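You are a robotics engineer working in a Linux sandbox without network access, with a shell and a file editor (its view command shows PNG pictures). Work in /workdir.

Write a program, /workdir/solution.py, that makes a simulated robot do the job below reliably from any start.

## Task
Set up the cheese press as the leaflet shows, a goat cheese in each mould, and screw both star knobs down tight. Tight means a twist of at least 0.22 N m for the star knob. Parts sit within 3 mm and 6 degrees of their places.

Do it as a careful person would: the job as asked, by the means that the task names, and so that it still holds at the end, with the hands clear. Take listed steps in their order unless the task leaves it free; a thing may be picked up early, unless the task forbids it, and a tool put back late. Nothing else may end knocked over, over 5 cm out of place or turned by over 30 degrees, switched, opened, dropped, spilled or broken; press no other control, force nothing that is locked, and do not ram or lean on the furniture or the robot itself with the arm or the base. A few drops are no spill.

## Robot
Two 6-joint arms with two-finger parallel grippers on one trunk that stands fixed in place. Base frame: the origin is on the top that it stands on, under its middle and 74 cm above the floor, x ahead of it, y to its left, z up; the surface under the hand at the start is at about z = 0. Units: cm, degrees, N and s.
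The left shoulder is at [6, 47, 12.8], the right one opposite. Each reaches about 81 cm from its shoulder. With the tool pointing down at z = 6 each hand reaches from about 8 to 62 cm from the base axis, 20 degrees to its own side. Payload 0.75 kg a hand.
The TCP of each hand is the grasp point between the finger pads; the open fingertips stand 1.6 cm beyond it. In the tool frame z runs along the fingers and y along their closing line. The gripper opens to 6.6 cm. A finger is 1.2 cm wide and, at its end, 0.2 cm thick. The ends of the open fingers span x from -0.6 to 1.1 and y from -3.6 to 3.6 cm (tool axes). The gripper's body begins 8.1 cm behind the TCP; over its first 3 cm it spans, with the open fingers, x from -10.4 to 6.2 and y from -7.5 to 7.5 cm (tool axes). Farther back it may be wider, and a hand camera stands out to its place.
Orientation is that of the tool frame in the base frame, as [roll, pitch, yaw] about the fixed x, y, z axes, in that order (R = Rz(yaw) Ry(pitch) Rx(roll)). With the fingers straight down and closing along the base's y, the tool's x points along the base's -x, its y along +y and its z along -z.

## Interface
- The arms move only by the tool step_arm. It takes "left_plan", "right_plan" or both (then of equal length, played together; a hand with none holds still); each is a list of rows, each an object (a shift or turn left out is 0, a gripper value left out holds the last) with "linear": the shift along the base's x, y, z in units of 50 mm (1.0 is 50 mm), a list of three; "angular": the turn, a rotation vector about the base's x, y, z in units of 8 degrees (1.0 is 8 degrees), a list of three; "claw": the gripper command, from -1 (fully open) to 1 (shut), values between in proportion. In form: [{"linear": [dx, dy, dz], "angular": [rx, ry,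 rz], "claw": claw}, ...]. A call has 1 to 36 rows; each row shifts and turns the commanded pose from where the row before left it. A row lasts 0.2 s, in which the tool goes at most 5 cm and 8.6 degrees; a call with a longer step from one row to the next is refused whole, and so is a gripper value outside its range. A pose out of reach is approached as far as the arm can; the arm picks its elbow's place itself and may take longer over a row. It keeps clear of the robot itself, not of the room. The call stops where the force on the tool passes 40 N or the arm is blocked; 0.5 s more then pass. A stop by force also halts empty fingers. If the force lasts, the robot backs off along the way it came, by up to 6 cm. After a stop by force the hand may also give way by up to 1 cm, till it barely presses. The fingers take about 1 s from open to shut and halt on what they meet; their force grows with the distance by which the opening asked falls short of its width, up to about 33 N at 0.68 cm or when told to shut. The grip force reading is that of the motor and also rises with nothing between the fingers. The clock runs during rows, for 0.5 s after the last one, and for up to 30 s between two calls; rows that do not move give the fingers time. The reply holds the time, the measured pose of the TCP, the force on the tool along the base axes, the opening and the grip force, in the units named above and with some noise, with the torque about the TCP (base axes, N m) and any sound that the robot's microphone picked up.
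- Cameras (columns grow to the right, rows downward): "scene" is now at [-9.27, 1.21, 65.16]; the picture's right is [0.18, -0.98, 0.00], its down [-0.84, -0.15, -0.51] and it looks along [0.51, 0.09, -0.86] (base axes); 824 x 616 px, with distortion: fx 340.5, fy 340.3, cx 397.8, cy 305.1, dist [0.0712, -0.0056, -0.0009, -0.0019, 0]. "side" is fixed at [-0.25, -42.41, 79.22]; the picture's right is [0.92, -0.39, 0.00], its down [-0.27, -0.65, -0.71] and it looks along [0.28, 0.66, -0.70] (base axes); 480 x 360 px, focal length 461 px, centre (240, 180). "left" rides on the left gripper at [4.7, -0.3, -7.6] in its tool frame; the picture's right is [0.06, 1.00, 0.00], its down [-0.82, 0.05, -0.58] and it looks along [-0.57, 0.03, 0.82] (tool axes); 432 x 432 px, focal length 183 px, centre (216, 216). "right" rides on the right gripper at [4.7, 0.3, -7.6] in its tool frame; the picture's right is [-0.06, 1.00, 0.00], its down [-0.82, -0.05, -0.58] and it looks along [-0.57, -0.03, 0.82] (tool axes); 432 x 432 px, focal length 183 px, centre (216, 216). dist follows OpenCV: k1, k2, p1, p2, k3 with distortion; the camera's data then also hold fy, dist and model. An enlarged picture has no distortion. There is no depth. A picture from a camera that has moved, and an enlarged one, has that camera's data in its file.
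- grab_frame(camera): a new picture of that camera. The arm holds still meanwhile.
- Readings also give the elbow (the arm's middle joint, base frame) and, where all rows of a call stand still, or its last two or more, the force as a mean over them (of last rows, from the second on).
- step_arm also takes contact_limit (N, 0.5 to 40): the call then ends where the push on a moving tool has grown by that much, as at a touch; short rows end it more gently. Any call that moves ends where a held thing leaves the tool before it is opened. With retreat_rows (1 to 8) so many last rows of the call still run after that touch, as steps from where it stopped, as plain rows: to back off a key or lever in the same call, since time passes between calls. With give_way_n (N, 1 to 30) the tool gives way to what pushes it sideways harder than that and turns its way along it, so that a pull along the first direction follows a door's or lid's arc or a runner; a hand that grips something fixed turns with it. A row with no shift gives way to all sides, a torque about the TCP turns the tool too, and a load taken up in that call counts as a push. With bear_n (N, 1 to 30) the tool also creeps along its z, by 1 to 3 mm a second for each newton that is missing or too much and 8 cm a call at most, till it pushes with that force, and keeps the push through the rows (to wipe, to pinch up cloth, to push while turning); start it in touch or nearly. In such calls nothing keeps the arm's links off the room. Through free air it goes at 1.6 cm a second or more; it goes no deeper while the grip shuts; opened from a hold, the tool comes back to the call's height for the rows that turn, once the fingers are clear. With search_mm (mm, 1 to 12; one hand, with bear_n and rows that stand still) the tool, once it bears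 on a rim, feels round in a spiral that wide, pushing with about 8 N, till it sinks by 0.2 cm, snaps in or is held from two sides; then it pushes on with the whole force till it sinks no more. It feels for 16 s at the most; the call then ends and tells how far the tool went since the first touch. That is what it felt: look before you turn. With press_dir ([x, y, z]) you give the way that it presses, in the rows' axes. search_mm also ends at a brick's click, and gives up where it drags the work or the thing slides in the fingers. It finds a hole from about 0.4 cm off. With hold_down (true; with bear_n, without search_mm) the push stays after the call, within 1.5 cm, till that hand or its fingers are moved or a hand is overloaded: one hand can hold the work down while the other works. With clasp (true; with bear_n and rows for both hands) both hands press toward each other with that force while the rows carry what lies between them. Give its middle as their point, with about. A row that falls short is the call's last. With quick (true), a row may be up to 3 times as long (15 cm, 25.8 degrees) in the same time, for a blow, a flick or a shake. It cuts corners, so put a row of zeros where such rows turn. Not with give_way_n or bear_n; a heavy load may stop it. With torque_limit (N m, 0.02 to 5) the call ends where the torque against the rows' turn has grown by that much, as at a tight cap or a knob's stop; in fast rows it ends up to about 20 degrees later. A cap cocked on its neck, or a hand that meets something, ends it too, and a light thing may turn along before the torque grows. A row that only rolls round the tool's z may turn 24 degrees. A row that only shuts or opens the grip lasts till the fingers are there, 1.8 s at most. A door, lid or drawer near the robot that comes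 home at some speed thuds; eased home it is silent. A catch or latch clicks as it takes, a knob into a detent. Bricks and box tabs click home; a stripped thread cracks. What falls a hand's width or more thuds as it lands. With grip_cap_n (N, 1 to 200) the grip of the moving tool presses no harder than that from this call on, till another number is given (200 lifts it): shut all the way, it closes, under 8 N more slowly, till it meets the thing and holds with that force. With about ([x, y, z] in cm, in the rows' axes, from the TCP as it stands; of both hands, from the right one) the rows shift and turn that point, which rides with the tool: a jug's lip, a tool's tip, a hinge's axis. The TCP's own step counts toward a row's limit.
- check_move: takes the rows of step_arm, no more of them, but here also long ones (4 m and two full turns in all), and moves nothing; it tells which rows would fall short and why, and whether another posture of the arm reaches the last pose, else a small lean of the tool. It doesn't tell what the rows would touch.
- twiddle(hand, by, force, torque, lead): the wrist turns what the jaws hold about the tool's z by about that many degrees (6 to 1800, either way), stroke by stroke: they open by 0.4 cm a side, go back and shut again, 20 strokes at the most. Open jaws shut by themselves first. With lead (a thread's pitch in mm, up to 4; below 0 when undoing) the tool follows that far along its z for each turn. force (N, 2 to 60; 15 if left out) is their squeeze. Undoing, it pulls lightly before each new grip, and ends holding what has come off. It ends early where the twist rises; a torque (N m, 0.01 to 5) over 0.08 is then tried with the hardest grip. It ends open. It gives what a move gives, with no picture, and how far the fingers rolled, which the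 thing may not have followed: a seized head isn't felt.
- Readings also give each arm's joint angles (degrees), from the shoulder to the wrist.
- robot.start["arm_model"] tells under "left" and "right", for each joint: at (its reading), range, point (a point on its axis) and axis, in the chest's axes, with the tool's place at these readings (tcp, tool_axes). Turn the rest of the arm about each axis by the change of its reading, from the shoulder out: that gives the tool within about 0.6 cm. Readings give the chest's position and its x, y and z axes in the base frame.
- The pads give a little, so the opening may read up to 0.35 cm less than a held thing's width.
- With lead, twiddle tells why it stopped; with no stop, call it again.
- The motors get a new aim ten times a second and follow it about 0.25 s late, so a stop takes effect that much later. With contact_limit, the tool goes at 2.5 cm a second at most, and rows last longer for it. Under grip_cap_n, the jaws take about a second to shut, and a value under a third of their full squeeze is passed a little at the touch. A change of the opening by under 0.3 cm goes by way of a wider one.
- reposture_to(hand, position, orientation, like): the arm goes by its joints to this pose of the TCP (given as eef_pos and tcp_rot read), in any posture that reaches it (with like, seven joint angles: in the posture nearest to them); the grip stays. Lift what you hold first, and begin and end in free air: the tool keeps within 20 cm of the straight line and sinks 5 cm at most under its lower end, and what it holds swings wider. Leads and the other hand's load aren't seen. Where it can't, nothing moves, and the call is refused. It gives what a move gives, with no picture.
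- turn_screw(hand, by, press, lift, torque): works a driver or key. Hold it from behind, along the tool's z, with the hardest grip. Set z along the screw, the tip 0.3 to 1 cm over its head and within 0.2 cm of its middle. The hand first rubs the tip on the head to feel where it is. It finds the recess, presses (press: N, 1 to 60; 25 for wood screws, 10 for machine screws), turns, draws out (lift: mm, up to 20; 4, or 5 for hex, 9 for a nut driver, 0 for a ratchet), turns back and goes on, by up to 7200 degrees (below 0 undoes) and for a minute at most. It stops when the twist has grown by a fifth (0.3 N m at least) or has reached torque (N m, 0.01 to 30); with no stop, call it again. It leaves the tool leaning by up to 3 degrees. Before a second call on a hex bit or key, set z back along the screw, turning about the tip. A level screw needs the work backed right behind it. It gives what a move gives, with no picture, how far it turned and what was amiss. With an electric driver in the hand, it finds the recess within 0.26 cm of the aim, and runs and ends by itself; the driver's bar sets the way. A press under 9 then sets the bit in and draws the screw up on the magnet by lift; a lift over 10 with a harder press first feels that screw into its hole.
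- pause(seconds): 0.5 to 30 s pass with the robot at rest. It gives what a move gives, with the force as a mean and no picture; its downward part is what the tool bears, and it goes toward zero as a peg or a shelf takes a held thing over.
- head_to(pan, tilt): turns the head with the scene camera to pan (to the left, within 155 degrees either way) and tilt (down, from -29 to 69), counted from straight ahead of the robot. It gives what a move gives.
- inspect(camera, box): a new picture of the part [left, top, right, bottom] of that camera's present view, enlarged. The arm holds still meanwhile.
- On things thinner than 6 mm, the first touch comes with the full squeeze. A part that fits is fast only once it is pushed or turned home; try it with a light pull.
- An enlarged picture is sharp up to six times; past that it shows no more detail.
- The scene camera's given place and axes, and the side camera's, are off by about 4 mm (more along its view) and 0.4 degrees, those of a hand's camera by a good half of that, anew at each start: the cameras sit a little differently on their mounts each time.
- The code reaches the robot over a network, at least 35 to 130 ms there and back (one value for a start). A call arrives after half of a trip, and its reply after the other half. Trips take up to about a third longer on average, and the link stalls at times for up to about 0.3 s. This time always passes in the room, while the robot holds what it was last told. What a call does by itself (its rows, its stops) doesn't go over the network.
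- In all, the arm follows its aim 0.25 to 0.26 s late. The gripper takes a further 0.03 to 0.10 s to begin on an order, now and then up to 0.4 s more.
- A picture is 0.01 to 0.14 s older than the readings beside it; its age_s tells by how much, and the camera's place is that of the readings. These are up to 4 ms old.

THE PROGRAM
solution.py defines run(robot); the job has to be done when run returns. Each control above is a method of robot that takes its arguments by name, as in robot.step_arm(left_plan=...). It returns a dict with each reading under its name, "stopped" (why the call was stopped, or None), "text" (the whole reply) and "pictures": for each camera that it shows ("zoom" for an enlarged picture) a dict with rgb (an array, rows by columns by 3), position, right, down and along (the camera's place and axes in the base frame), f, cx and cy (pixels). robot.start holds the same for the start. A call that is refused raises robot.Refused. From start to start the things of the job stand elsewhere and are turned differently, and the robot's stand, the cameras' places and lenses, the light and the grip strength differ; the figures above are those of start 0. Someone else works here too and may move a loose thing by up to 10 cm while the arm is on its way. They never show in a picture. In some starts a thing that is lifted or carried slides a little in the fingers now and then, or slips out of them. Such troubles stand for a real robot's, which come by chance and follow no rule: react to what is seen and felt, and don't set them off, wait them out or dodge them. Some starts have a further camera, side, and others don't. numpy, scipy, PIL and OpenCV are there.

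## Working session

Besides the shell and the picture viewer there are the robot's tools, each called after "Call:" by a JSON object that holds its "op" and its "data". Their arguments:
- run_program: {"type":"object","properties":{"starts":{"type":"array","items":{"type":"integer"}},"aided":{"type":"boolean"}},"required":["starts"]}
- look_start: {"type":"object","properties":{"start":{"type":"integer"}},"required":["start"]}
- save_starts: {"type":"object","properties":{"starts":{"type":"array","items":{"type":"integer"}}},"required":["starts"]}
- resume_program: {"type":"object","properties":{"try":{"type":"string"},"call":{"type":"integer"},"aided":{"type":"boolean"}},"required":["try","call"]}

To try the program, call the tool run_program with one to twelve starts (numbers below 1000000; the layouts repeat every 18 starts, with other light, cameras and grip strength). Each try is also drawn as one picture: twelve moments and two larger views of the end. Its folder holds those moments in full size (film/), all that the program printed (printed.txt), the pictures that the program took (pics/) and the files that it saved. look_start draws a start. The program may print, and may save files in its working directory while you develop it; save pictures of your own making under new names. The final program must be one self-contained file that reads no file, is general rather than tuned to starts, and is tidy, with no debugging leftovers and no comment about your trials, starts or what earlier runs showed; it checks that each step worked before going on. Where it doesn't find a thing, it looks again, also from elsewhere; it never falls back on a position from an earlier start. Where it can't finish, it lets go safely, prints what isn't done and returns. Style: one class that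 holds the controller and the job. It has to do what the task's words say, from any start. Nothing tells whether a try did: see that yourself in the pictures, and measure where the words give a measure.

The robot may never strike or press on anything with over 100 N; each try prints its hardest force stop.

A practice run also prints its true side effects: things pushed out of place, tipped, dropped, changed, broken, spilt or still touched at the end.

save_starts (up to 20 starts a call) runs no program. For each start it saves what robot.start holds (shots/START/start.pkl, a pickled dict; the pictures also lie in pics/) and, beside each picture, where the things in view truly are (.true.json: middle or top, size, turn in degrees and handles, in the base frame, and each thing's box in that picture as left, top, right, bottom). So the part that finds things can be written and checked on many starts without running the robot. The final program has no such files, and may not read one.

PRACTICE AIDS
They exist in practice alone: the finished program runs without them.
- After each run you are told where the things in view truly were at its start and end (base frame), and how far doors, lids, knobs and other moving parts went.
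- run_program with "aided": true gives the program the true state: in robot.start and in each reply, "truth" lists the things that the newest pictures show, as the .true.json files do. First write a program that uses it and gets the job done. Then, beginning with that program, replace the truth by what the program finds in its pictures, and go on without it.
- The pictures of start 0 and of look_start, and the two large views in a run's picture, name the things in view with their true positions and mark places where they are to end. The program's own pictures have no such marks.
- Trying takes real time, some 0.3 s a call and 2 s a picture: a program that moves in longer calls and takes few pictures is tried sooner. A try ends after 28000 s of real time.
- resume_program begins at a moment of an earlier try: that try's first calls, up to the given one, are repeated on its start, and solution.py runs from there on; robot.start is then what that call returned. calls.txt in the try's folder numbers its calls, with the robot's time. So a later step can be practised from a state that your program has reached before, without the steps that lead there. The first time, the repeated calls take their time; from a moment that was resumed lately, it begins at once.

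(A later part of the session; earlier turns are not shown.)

```bash
cd /workdir; ls; wc -l src/*.py; cat src/a_vision.py
```

```text
build.py
dbg.py
e1.py
e2.py
e3.py
e4.py
kin.py
ld.py
meas.pkl
meas.py
mon.txt
mont.py
ov.py
p_fric.py
p_fric2.py
pics
pnp.pkl
pnp.py
pr.sh
rp.py
runs
shots
solution.py
src
src_017
start0
sub.py
t1.py
t10.py
t11.py
t12.pkl
t12.py
t13.py
t14.pkl
t14.py
t15.py
t16.py
t17.py
t18.py
t19.py
t2.py
t20.py
t21.py
t22.py
t23.py
t24.py
t25.py
t26.py
t27.py
t28.py
t29.py
t3.pkl
t3.py
t30.py
t31.py
t32.py
t33.py
t34.py
t35.py
t36.py
t37.py
t4.py
t5.py
t6.py
t7.py
t8.pkl
t8.py
t9.py
vis0.py
  245 src/a2_find.py
  438 src/a_vision.py
  254 src/b_arm.py
  917 src/c_job.py
  105 src/z_dev.py
 1959 total
"""Sets up the cheese press: plate, moulds, cheeses, followers, bar, collars, springs, collars and knobs.

The parts are found by fitting their outlines to the pictures. The same fits tell where each hand truly is
and how a part lies in the fingers. Lengths are in cm, angles in degrees; a pose is a 4 x 4 matrix.
"""
import itertools
from types import SimpleNamespace as Record

import cv2
import numpy as np
from scipy.linalg import block_diag
from scipy.spatial.transform import Rotation

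# ---------------------------------------------------------------- poses


def pose(place=(0, 0, 0), turn=(0, 0, 0)):
    """The pose with this origin and rotation vector."""
    T = np.eye(4)
    T[:3, :3] = cv2.Rodrigues(np.radians(np.array(turn, float)))[0]
    T[:3, 3] = place
    return T


def inv(T):
    return np.linalg.inv(T)


def put(T, points):
    return np.asarray(points, float) @ T[:3, :3].T + T[:3, 3]


def shifted(T, step):
    return pose(step) @ T


def moved(T, step, about=None):
    """T after a shift step[:3] and a turn step[3:] about its own origin or a given point."""
    about = T[:3, 3] if about is None else about
    return pose(about + step[:3], step[3:]) @ pose(-about) @ T


def gap(A, B):
    """The shift and turn that take A to B."""
    return np.r_[B[:3, 3] - A[:3, 3], Rotation.from_matrix(B[:3, :3] @ A[:3, :3].T).as_rotvec(degrees=True)]


def norm(v):
    return float(np.linalg.norm(v))


def yaw_of(T):
    return float(np.degrees(np.arctan2(T[1, 0], T[0, 0])))


def tilt_of(T):
    return float(np.degrees(np.arccos(np.clip(T[2, 2], -1, 1))))


def upright(T, place):
    """The pose at this place that stands upright and faces the way that T does."""
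    return pose(place, (0, 0, yaw_of(T)))


def wrap(angle, period=360):
    return (angle + period / 2) % period - period / 2


# ---------------------------------------------------------------- the shapes of the parts


def prism(rim, z0, z1, bevel, **more):
    """An upright solid with this outline. Its edges are drawn a little inside where they are rounded."""
    along = np.roll(rim, -1, 0) - np.roll(rim, 1, 0)
    along /= np.linalg.norm(along, axis=1, keepdims=True)
    fields = dict(bore=0, sign=1, lines=True, feet=True, creases=True, solid=True, weight=1.0)
    return Record(rim=rim, out=along[:, ::-1] * [1, -1], z0=z0, z1=z1, inset=0.29 * bevel, **{**fields, **more})


def disc(r, z0, z1, x=0.0, bevel=0.0, lobe=0.0, **more):
    a = np.linspace(0, 2 * np.pi, 72 if lobe else int(np.clip(24 * r, 24, 56)), endpoint=False)
    radius = r + lobe * np.cos(6 * a)
    rim = np.c_[x + radius * np.cos(a), radius * np.sin(a)]
    return prism(rim, z0, z1, bevel, **{'x': x, 'r': r, 'half': None, 'lines': not lobe, **more})


def block(hx, hy, z0, z1, x=0.0, bevel=0.0, **more):
    u = np.linspace(-1, 1, max(5, int(2.2 * hx)) + 2)[1:-1] * hx
    v = np.linspace(-1, 1, max(5, int(3.0 * hy)) + 2)[1:-1] * hy
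    sides = [np.c_[u, 0 * u - hy], np.c_[0 * v + hx, v], np.c_[-u, 0 * u + hy], np.c_[0 * v - hx, -v]]
    solid = prism(np.vstack(sides) + [x, 0], z0, z1, bevel, x=x, r=None, half=(hx, hy), lines=False, **more)
    solid.out = np.vstack([np.tile(n, (len(s), 1)) for s, n in zip(sides, [(0, -1), (1, 0), (0, 1), (-1, 0)])])
    return solid


def ring(r, z, x=0.0, **more):
    """The rim of a hole or a face: an edge without a solid."""
    return disc(r, z, z, x, solid=False, lines=False, feet=False, **{'sign': 0, **more})


def flat(corners, z):
    """A chain of edges at the height z, drawn with its solid on the left."""
    sides = [np.linspace(a, b, int(3 * norm(np.subtract(b, a))) + 9)[1:-1] for a, b in zip(corners, corners[1:])]
    chain = prism(np.vstack(sides), z, z, 0, x=0, r=None, solid=False, lines=False, feet=False)
    chain.out = np.vstack([np.tile((s[1] - s[0])[::-1] * [1, -1] / norm(s[1] - s[0]), (len(s), 1)) for s in sides])
    return chain


BASE_TOP, ROD_X, ROD_TOP, POCKET_X, OPEN = 2.35, 13.5, 18.6, 6.6, 6.6
STAIRS = [*range(13), 14, 16, 19, 23, 28]
SHAPES = {
    'base': [block(16, 5.5, 0, BASE_TOP, bevel=0.28, creases=False)]
    + [disc(0.385, 3.0, 16.2, s * ROD_X, sign=0, feet=False, creases=False, weight=0.3) for s in (-1, 1)]
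    + [disc(0.385, 16.2, ROD_TOP - 0.1, s * ROD_X, sign=0, feet=False, creases=False) for s in (-1, 1)],
    'plate': [block(11, 3.1, 0, 1.08)] + [ring(2.66, 1.08, k * POCKET_X) for k in (-1, 0, 1)]
    + [block(0.25, 1.4, 1.0, 3.0, s * 10.75, bevel=0.1, feet=False, weight=0.0) for s in (-1, 1)],
    'mould': [disc(2.6, 0, 5.6, bore=2.4, sign=0, bevel=0.05, creases=False), ring(2.37, 5.6, sign=1)],
    'cheese': [disc(2.15, 0, 3.8, bevel=0.2, sign=0)],
    'follower': [disc(2.25, 0, 0.75, bevel=0.15, creases=False), disc(0.85, 0.75, 4, bevel=0.1, feet=False, sign=0, weight=0.4)],
    'bar': [block(15.5, 1.7, 0, 1.56)] + [ring(0.46, 1.56, s * ROD_X, weight=1.6) for s in (-1, 1)],
    'collar': [disc(1.39, 0, 0.75, bevel=0.05, creases=False), ring(0.45, 0.75)],
    'spring': [disc(0.88, 0, 3.5, bevel=0.15, creases=False), ring(0.58, 3.4)],
    'knob': [disc(1.75, 1.35, 2.22, lobe=0.19, bevel=0.1, creases=False), disc(0.8, 0, 1.3, weight=0.0)],
    'board': [block(12.5, 4.28, 0, 1.12, bevel=0.3, creases=False)],
    'turret': [disc(11, 0, 2.5, weight=0.0), disc(6.5, 2.5, 16, weight=0.0)],
    'trunk': [disc(5, 0, 4, weight=0.0), disc(2.5, 4, 13, weight=0.0)],
    'leaflet': [block(10, 22, 0, z1, 9.7 + 0.5 * z0, weight=0.0) for z0, z1 in zip(STAIRS, STAIRS[1:])],
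    'sheet': [flat([(12, 21), (0, 21), (0, -21), (12, -21)], 0)],
    'fingers': [flat([(1.25, 0.35), (0.85, 1.55), (-0.2, 1.55), (-0.9, -3.1)], s * OPEN / 2) for s in (-1, 1)],
}
# The mix of log red, green and blue in which a part stands out, and the contrast that makes a clear edge.
TINTS = {
    'base': ((1, -0.6, -0.4), 0.10), 'bar': ((1, -0.6, -0.4), 0.10), 'plate': ((-1, 0.8, 0.2), 0.25),
    'mould': ((-0.3, -0.4, -0.3), 0.12), 'cheese': ((1, 0.3, -1), 0.2), 'follower': ((0.4, 0.6, -1), 0.3),
    'collar': ((-0.4, -0.4, -0.2), 0.2), 'knob': ((-0.4, -0.4, -0.2), 0.2), 'spring': ((1, -1, 0), 0.3),
    'board': ((-1, 0, 1), 0.3), 'sheet': ((-0.3, 0.3, 0.7), 0.1), 'fingers': ((-0.4, -0.4, -0.2), 0.3),
}
LONG, REVERSIBLE = ('plate', 'bar'), ('cheese', 'bar', 'collar', 'spring')
SYMMETRY = {'base': 180, 'plate': 180, 'bar': 180, 'board': 180, 'knob': 60}


def new_part(kind, T, state='loose'):
    """A part is loose where it stands on the table or the board, and stray where it lies in any other way."""
    return Record(kind=kind, T=T, state=state, score=0.0, shown=0.0, checked=False)


def height(kind):
    return max(s.z1 for s in SHAPES[kind])


def middle_of(part):
    return put(part.T, (0, 0, height(part.kind) / 2))


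def overturned(part):
    """The pose of a part with its foot and top exchanged."""
    return part.T @ pose((0, 0, height(part.kind)), (180, 0, 0))


def rims(solid):
    return np.vstack([np.c_[solid.rim, np.full(len(solid.rim), z)] for z in (solid.z0, solid.z1)])


def edges_of(part, eye):
    """Points on the edges that face the eye: place, tangent, outward direction, sign and weight of each."""
    eye = put(inv(part.T), eye)
    rows = []

    def add(points, tangent, out, sign, weight, keep):
        n = len(points)
        rows.append(np.c_[points, np.broadcast_to(tangent, (n, 3)), np.broadcast_to(out, (n, 3)),
                          np.broadcast_to(sign, n), np.broadcast_to(weight, n)][keep])

    for s in SHAPES[part.kind]:
        if not s.weight:
            continue
        n = len(s.rim)
        facing = ((eye[:2] - s.rim) * s.out).sum(1) > 0
        tangent = np.c_[-s.out[:, 1], s.out[:, 0], np.zeros(n)]
        for z, up in ((s.z1, 1), (s.z0, -1))[:1 + s.feet]:
            face = (eye[2] - z) * up > 0
            points = np.c_[s.rim - s.inset * s.out, np.full(n, z - up * s.inset)]
            if not s.solid:
                add(points, tangent, np.c_[s.out, np.zeros(n)], s.sign, s.weight, np.full(n, face or not s.r))
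                continue
            out = np.c_[s.out, np.full(n, up)]
            add(points, tangent, out, s.sign, s.weight, facing != face)
            add(points, tangent, out, 0, 0.4 * s.weight, facing & face & s.creases)
        way = eye[:2] - (s.x, 0)
        if s.lines and norm(way) > 1.05 * s.r:
            z = np.linspace(s.z0, s.z1, int(np.clip(5 * (s.z1 - s.z0), 3, 14)) + 2)[1:-1]
            for side in (-1, 1):
                a = np.arctan2(way[1], way[0]) + side * np.arccos(s.r / norm(way))
                out = np.array([np.cos(a), np.sin(a), 0])
                add(np.outer(z, (0, 0, 1)) + s.r * out + (s.x, 0, 0), (0, 0, 1), out, s.sign, s.weight, z == z)
    E = np.vstack(rows)
    R = part.T[:3, :3]
    return np.c_[put(part.T, E[:, :3]), E[:, 3:6] @ R.T, E[:, 6:9] @ R.T, E[:, 9:]]


def hides(part, points, eye, margin):
    """Which of the points the part, grown by the margin, hides from the eye."""
    back = inv(part.T)
    P = put(back, points)
    D = put(back, eye) - P
    D[np.abs(D) < 1e-6] = 1e-6
    hidden = np.zeros(len(P), bool)
    for s in SHAPES[part.kind]:
        if not s.solid:
            continue
        Q = P - (s.x, 0, 0)
        slack = margin - s.inset
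        spans = [(2, s.z0 - min(slack, 0), s.z1 + min(slack, 0))]
        if s.half:
            spans += [(k, -s.half[k] - slack, s.half[k] + slack) for k in (0, 1)]
        t0, t1 = np.zeros(len(P)), np.ones(len(P))
        for k, low, high in spans:
            a, b = (low - Q[:, k]) / D[:, k], (high - Q[:, k]) / D[:, k]
            t0, t1 = np.maximum(t0, np.minimum(a, b)), np.minimum(t1, np.maximum(a, b))
        hit = t0 < t1
        if s.r:
            def off(t):
                return np.hypot(Q[:, 0] + t * D[:, 0], Q[:, 1] + t * D[:, 1])
            nearest = -(Q[:, :2] * D[:, :2]).sum(1) / (D[:, :2] ** 2).sum(1)
            hit &= (off(np.clip(nearest, t0, t1)) < s.r + slack) & (np.maximum(off(t0), off(t1)) > s.bore - slack)
        hidden |= hit
    return hidden


# ---------------------------------------------------------------- pictures


def new_view(picture):
    """A picture with its camera; the pose's axes are the picture's right, its down and the line of sight."""
    u, _, vt = np.linalg.svd(np.array([picture['right'], picture['down'], picture['along']], float).T)
    T = pose(picture['position'])
    T[:3, :3] = u @ vt
    rgb = cv2.GaussianBlur(np.asarray(picture['rgb'], np.float32), (0, 0), 0.8)
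    return Record(T=T, f=picture['f'], centre=np.array([picture['cx'], picture['cy']]) - 0.5, rgb=rgb,
                  log=np.log(rgb + 12), free=np.ones(rgb.shape[:2], np.uint8))


def project(view, points):
    q = (np.asarray(points, float) - view.T[:3, 3]) @ view.T[:3, :3]
    return q[..., :2] / np.maximum(q[..., 2:], 0.1) * view.f + view.centre


def on_level(view, pixels, z):
    """Where the lines of sight of these pixels meet the height z."""
    pixels = np.asarray(pixels, float)
    rays = np.concatenate([(pixels - view.centre) / view.f, np.ones(pixels.shape[:-1] + (1,))], -1) @ view.T[:3, :3].T
    return view.T[:3, 3] + rays * ((z - view.T[2, 3]) / np.minimum(rays[..., 2:], -1e-3))


def sample(image, pixels):
    """The image's values at a two-dimensional array of places."""
    pixels = np.clip(pixels, -9, 9999).astype(np.float32)
    return cv2.remap(image, pixels[..., 0], pixels[..., 1], cv2.INTER_LINEAR, borderMode=cv2.BORDER_REPLICATE)


def in_view(view, pixels, border=3):
    h, w = view.free.shape
    u, v = np.rint(np.clip(pixels, -9, 9999)).astype(int).T
    inside = (u >= border) & (u < w - border) & (v >= border) & (v < h - border)
    return (inside & (view.free[np.clip(v, 0, h - 1), np.clip(u, 0, w - 1)] > 0)).T


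def outline(view, part, others=()):
    """The edge points of a part that the view shows, with their pixels and outward normals in the picture."""
    eye = view.T[:3, 3]
    E = edges_of(part, eye)
    E = E[in_view(view, project(view, E[:, :3])) & ((E[:, :3] - eye) @ view.T[:3, 2] > 1)]
    for other in others:
        if len(E):
            E = E[~hides(other, E[:, :3], eye, -0.04 if other is part else 0.12)]
    P = E[:, :3]
    uv = project(view, P)
    along = project(view, P + 0.01 * E[:, 3:6]) - uv
    n = along[:, ::-1] * [1, -1] / (np.linalg.norm(along, axis=1, keepdims=True) + 1e-9)
    n *= np.where(((project(view, P + 0.01 * E[:, 6:9]) - uv) * n).sum(1) < 0, -1, 1)[:, None]
    return Record(P=P, uv=uv, n=n, sign=E[:, 9], weight=E[:, 10])


def contrast(view, kind, line, at, width):
    """How clear an edge there is at each of the places tried for each point of the outline: up to 1."""
    mix, clear = TINTS[kind]
    step = sample(view.log, at - width * line.n[:, None]) - sample(view.log, at + width * line.n[:, None])
    signed = np.clip(step @ np.float32(mix) / clear, -0.5, 1)
    step = np.abs(step)
    any_way = np.minimum(np.maximum(np.maximum(step[..., 0], step[..., 1]), step[..., 2]) / 0.16, 1) * 1.3 - 0.3
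    return np.where(line.sign[:, None] > 0, signed, any_way) * in_view(view, at, 0)


def search(views, parts, others, reach, about, budget=500, leads=1):
    """The common motion of the parts, within reach in each of six ways, that lays them best on the views' edges.

    It goes from coarse to fine, follows so many leads, and gives the motion as a pose and the outlines' match there.
    """
    lines = [(view, p.kind, outline(view, p, others)) for view in views for p in parts]
    stride = 1 + sum(len(line.P) for *_, line in lines) // 300
    lines = [(view, kind, Record(**{k: v[::stride] for k, v in vars(line).items()}))
             for view, kind, line in lines if len(line.P) > 3]
    length = max(sum(line.weight.sum() for *_, line in lines), 12)
    ways = np.flatnonzero(reach)

    def refine(motion, reach, leads):
        nudged = [moved(motion, 0.01 * np.eye(6)[k], about) for k in ways]
        flows = []
        for view, _, line in lines:
            line.uv = project(view, put(motion, line.P))
            flows.append(np.stack([project(view, put(T, line.P)) - line.uv for T in nudged], 1) * 100)
        pace = np.sqrt(np.median((np.vstack(flows) ** 2).sum(2), 0)) + 1e-6
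        width = 1.3
        while np.prod(2 * np.ceil(reach * pace / width) + 1) > budget:
            width *= 1.15
        axes = [np.linspace(-r, r, 2 * int(np.ceil(r * p / width)) + 1) for r, p in zip(reach, pace)]
        steps = np.stack(np.meshgrid(*axes), -1).reshape(-1, len(ways))
        total = sum(line.weight @ contrast(view, kind, line, line.uv[:, None] + steps @ flow, max(1.5, 0.8 * width))
                    for (view, kind, line), flow in zip(lines, flows)) / length
        doubts, results = 0.02 * ((steps / reach) ** 2).sum(1), []
        for _ in range(leads if width > 1.6 else 1):
            k = (total - doubts).argmax()
            result = moved(motion, steps[k] @ np.eye(6)[ways], about), float(total[k])
            if width > 1.6:
                result = refine(result[0], np.minimum(0.7 * reach, 1.4 * width / pace), 1)
            results.append((result[1] - doubts[k], result))
            doubts[(np.abs(steps - steps[k]) * pace < 1.6 * width).all(1)] = 9
        return max(results, key=lambda pair: pair[0])[1]
    return refine(np.eye(4), np.array(reach, float)[ways], leads) if lines else (np.eye(4), 0.0)


def nearest_edges(view, kind, line, reach):
    """For each point of the outline, how far along its normal the picture's edge lies, and how clear it is."""
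    s = np.arange(-reach - 1.5, reach + 1.6, 0.5)
    at = line.uv[:, None] + s[:, None] * line.n[:, None]
    side = (line.n[:, ::-1] * [1, -1])[:, None]
    profile = (sample(view.rgb, at - side) + sample(view.rgb, at) + sample(view.rgb, at + side)) / 3
    slope = np.linalg.norm(profile[:, 3:-1] - profile[:, 1:-3], axis=2)
    log = np.log(profile + 12)
    step = log[:, :-6] - log[:, 6:]
    mix, clear = TINTS[kind]
    clarity = np.where(line.sign[:, None] > 0, step @ np.float32(mix) / clear, np.abs(step).max(2) / 0.12)
    a, b, c = slope[:, :-2], slope[:, 1:-1], slope[:, 2:]
    merit = (b >= a) & (b >= c) & (clarity > 0.3)
    merit = merit * np.sqrt(b * np.clip(clarity, 0, 1.5)) * np.exp(-0.7 * (s[3:-3] / reach) ** 2)
    pick = np.arange(len(merit)), merit.argmax(1)
    a, b, c = a[pick], b[pick], c[pick]
    offset = s[3:-3][pick[1]] + np.clip(0.25 * (a - c) / np.minimum(a - 2 * b + c, -1e-3), -0.5, 0.5)
    return offset, np.clip(clarity[pick], 0, 1) * (merit[pick] > 0)


def spread(shift, turn):
    """The covariance of a pose with these standard deviations, each given for all three axes or for each one."""
    return np.diag(np.r_[np.broadcast_to(shift, 3), np.broadcast_to(turn, 3)].astype(float) ** 2)


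FIXED = spread(0, 0)


def on_table(kind, shift):
    """The covariance of a part that stands on a level surface."""
    return spread((shift, shift, 0), (0, 0, (kind in SYMMETRY) * shift * (30 if kind == 'knob' else 5)))


def fit(views, parts, others=(), camera=FIXED, reaches=(4, 2.5, 2), off=()):
    """Moves parts, and the views' common camera, till the outlines lie on the pictures' edges.

    parts holds pairs of a part and its covariance; off tells how far the camera, and then each part, already is from
    where it was expected. Each part gets a score: the share of its outline that was found. The new covariance of
    the camera and of each part is returned.
    """
    doubt = block_diag(camera, *(doubt for _, doubt in parts))
    free = np.diag(doubt) > 0
    prior = inv(doubt[np.ix_(free, free)])
    total = np.r_[off, np.zeros(len(free) - len(off))]
    for reach in reaches:
        A, residuals, sigmas, weights, owners, shown = [], [], [], [], [], []
        for view, (k, (part, _)) in itertools.product(views, enumerate(parts)):
            eye, R = view.T[:3, 3], view.T[:3, :3]
            line = outline(view, part, others)
            part.score = part.shown = 0.0
            if not len(line.P):
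                continue
            offset, clarity = nearest_edges(view, part.kind, line, reach)
            q = (line.P - eye) @ R
            scale = view.f / q[:, 2]
            g = np.c_[line.n, -(line.n * q[:, :2]).sum(1) / q[:, 2]] * scale[:, None] @ R.T
            rows = np.zeros((len(g), len(free)))
            rows[:, :6] = -np.c_[g, np.radians(np.cross(line.P - eye, g))]
            rows[:, 6 * k + 6:6 * k + 12] = np.c_[g, np.radians(np.cross(line.P - part.T[:3, 3], g))]
            A.append(rows[:, free])
            residuals.append(offset)
            sigmas.append(np.hypot(0.35, 0.012 * scale))
            weights.append(line.weight * clarity)
            shown.append(line.weight)
            owners.append(np.full(len(g), k))
        if not A:
            break
        A, (r, sigma, weight, owner, shown) = np.vstack(A), map(np.concatenate, (residuals, sigmas, weights, owners, shown))
        step = np.zeros(len(free))
        for softness in np.linspace(reach / 2, 0, 6) if free.any() else ():
            w = weight / (1 + ((r - A @ step[free]) / (1.3 * sigma + softness)) ** 2) ** 2 / (2 * sigma) ** 2
            doubt[np.ix_(free, free)] = left = inv((A.T * w) @ A + prior)
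            step[free] = left @ (A.T @ (w * r) - prior @ total[free])
        total += step
        for view in views:
            view.T = moved(view.T, step[:6])
        found = np.minimum(2 * weight, shown) * (np.abs(r - A @ step[free]) < 0.3 + 1.5 * sigma)
        for k, (part, _) in enumerate(parts):
            part.T = moved(part.T, step[6 * k + 6:6 * k + 12])
            part.shown = float(shown[owner == k].sum())
            part.score = float(found[owner == k].sum() / max(part.shown, 12))
    return [doubt[k:k + 6, k:k + 6] for k in range(0, len(doubt), 6)]


def share_found(parts):
    """The share of these parts' outlines that their last fit found."""
    return sum(p.score * p.shown for p in parts) / max(sum(p.shown for p in parts), 12)


def settle_on(views, part, others, reach, turn=0.0):
    """Slides and turns a standing part to where the views show it; gives the match of its outline."""
    turn = 30 if part.kind == 'knob' else turn * (part.kind in SYMMETRY)
    motion, match = search(views, [part], others, (reach, reach, 0, 0, 0, turn), part.T[:3, 3], 1500 if turn else 500)
    part.T = motion @ part.T
    return match


def fit_freely(views, part, others, reach):
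    """Moves and tilts a part that may lie in any way to where the views show it."""
    turns = np.array((4, 4, 3)) if part.kind in LONG else 12 * (np.abs(part.T[:3, 2]) < 0.8)
    for ways in ((reach, reach, reach, 0, 0, 3 * (part.kind in LONG)), (0.3, 0.3, 0, *turns)):
        part.T = search(views, [part], others, ways, middle_of(part), 1500, 2)[0] @ part.T
    if part.kind == 'knob':
        spins = [new_part('knob', part.T @ pose(turn=(0, 0, a))) for a in range(0, 60, 10)]
        fit(views, [(spin, FIXED) for spin in spins], [p for p in others if p is not part], reaches=(2,))
        part.T = max(spins, key=lambda spin: spin.score).T
    fit(views, [(part, spread(0.3, turns.max() / 3))], others, reaches=(5, 4, 3, 2))
```

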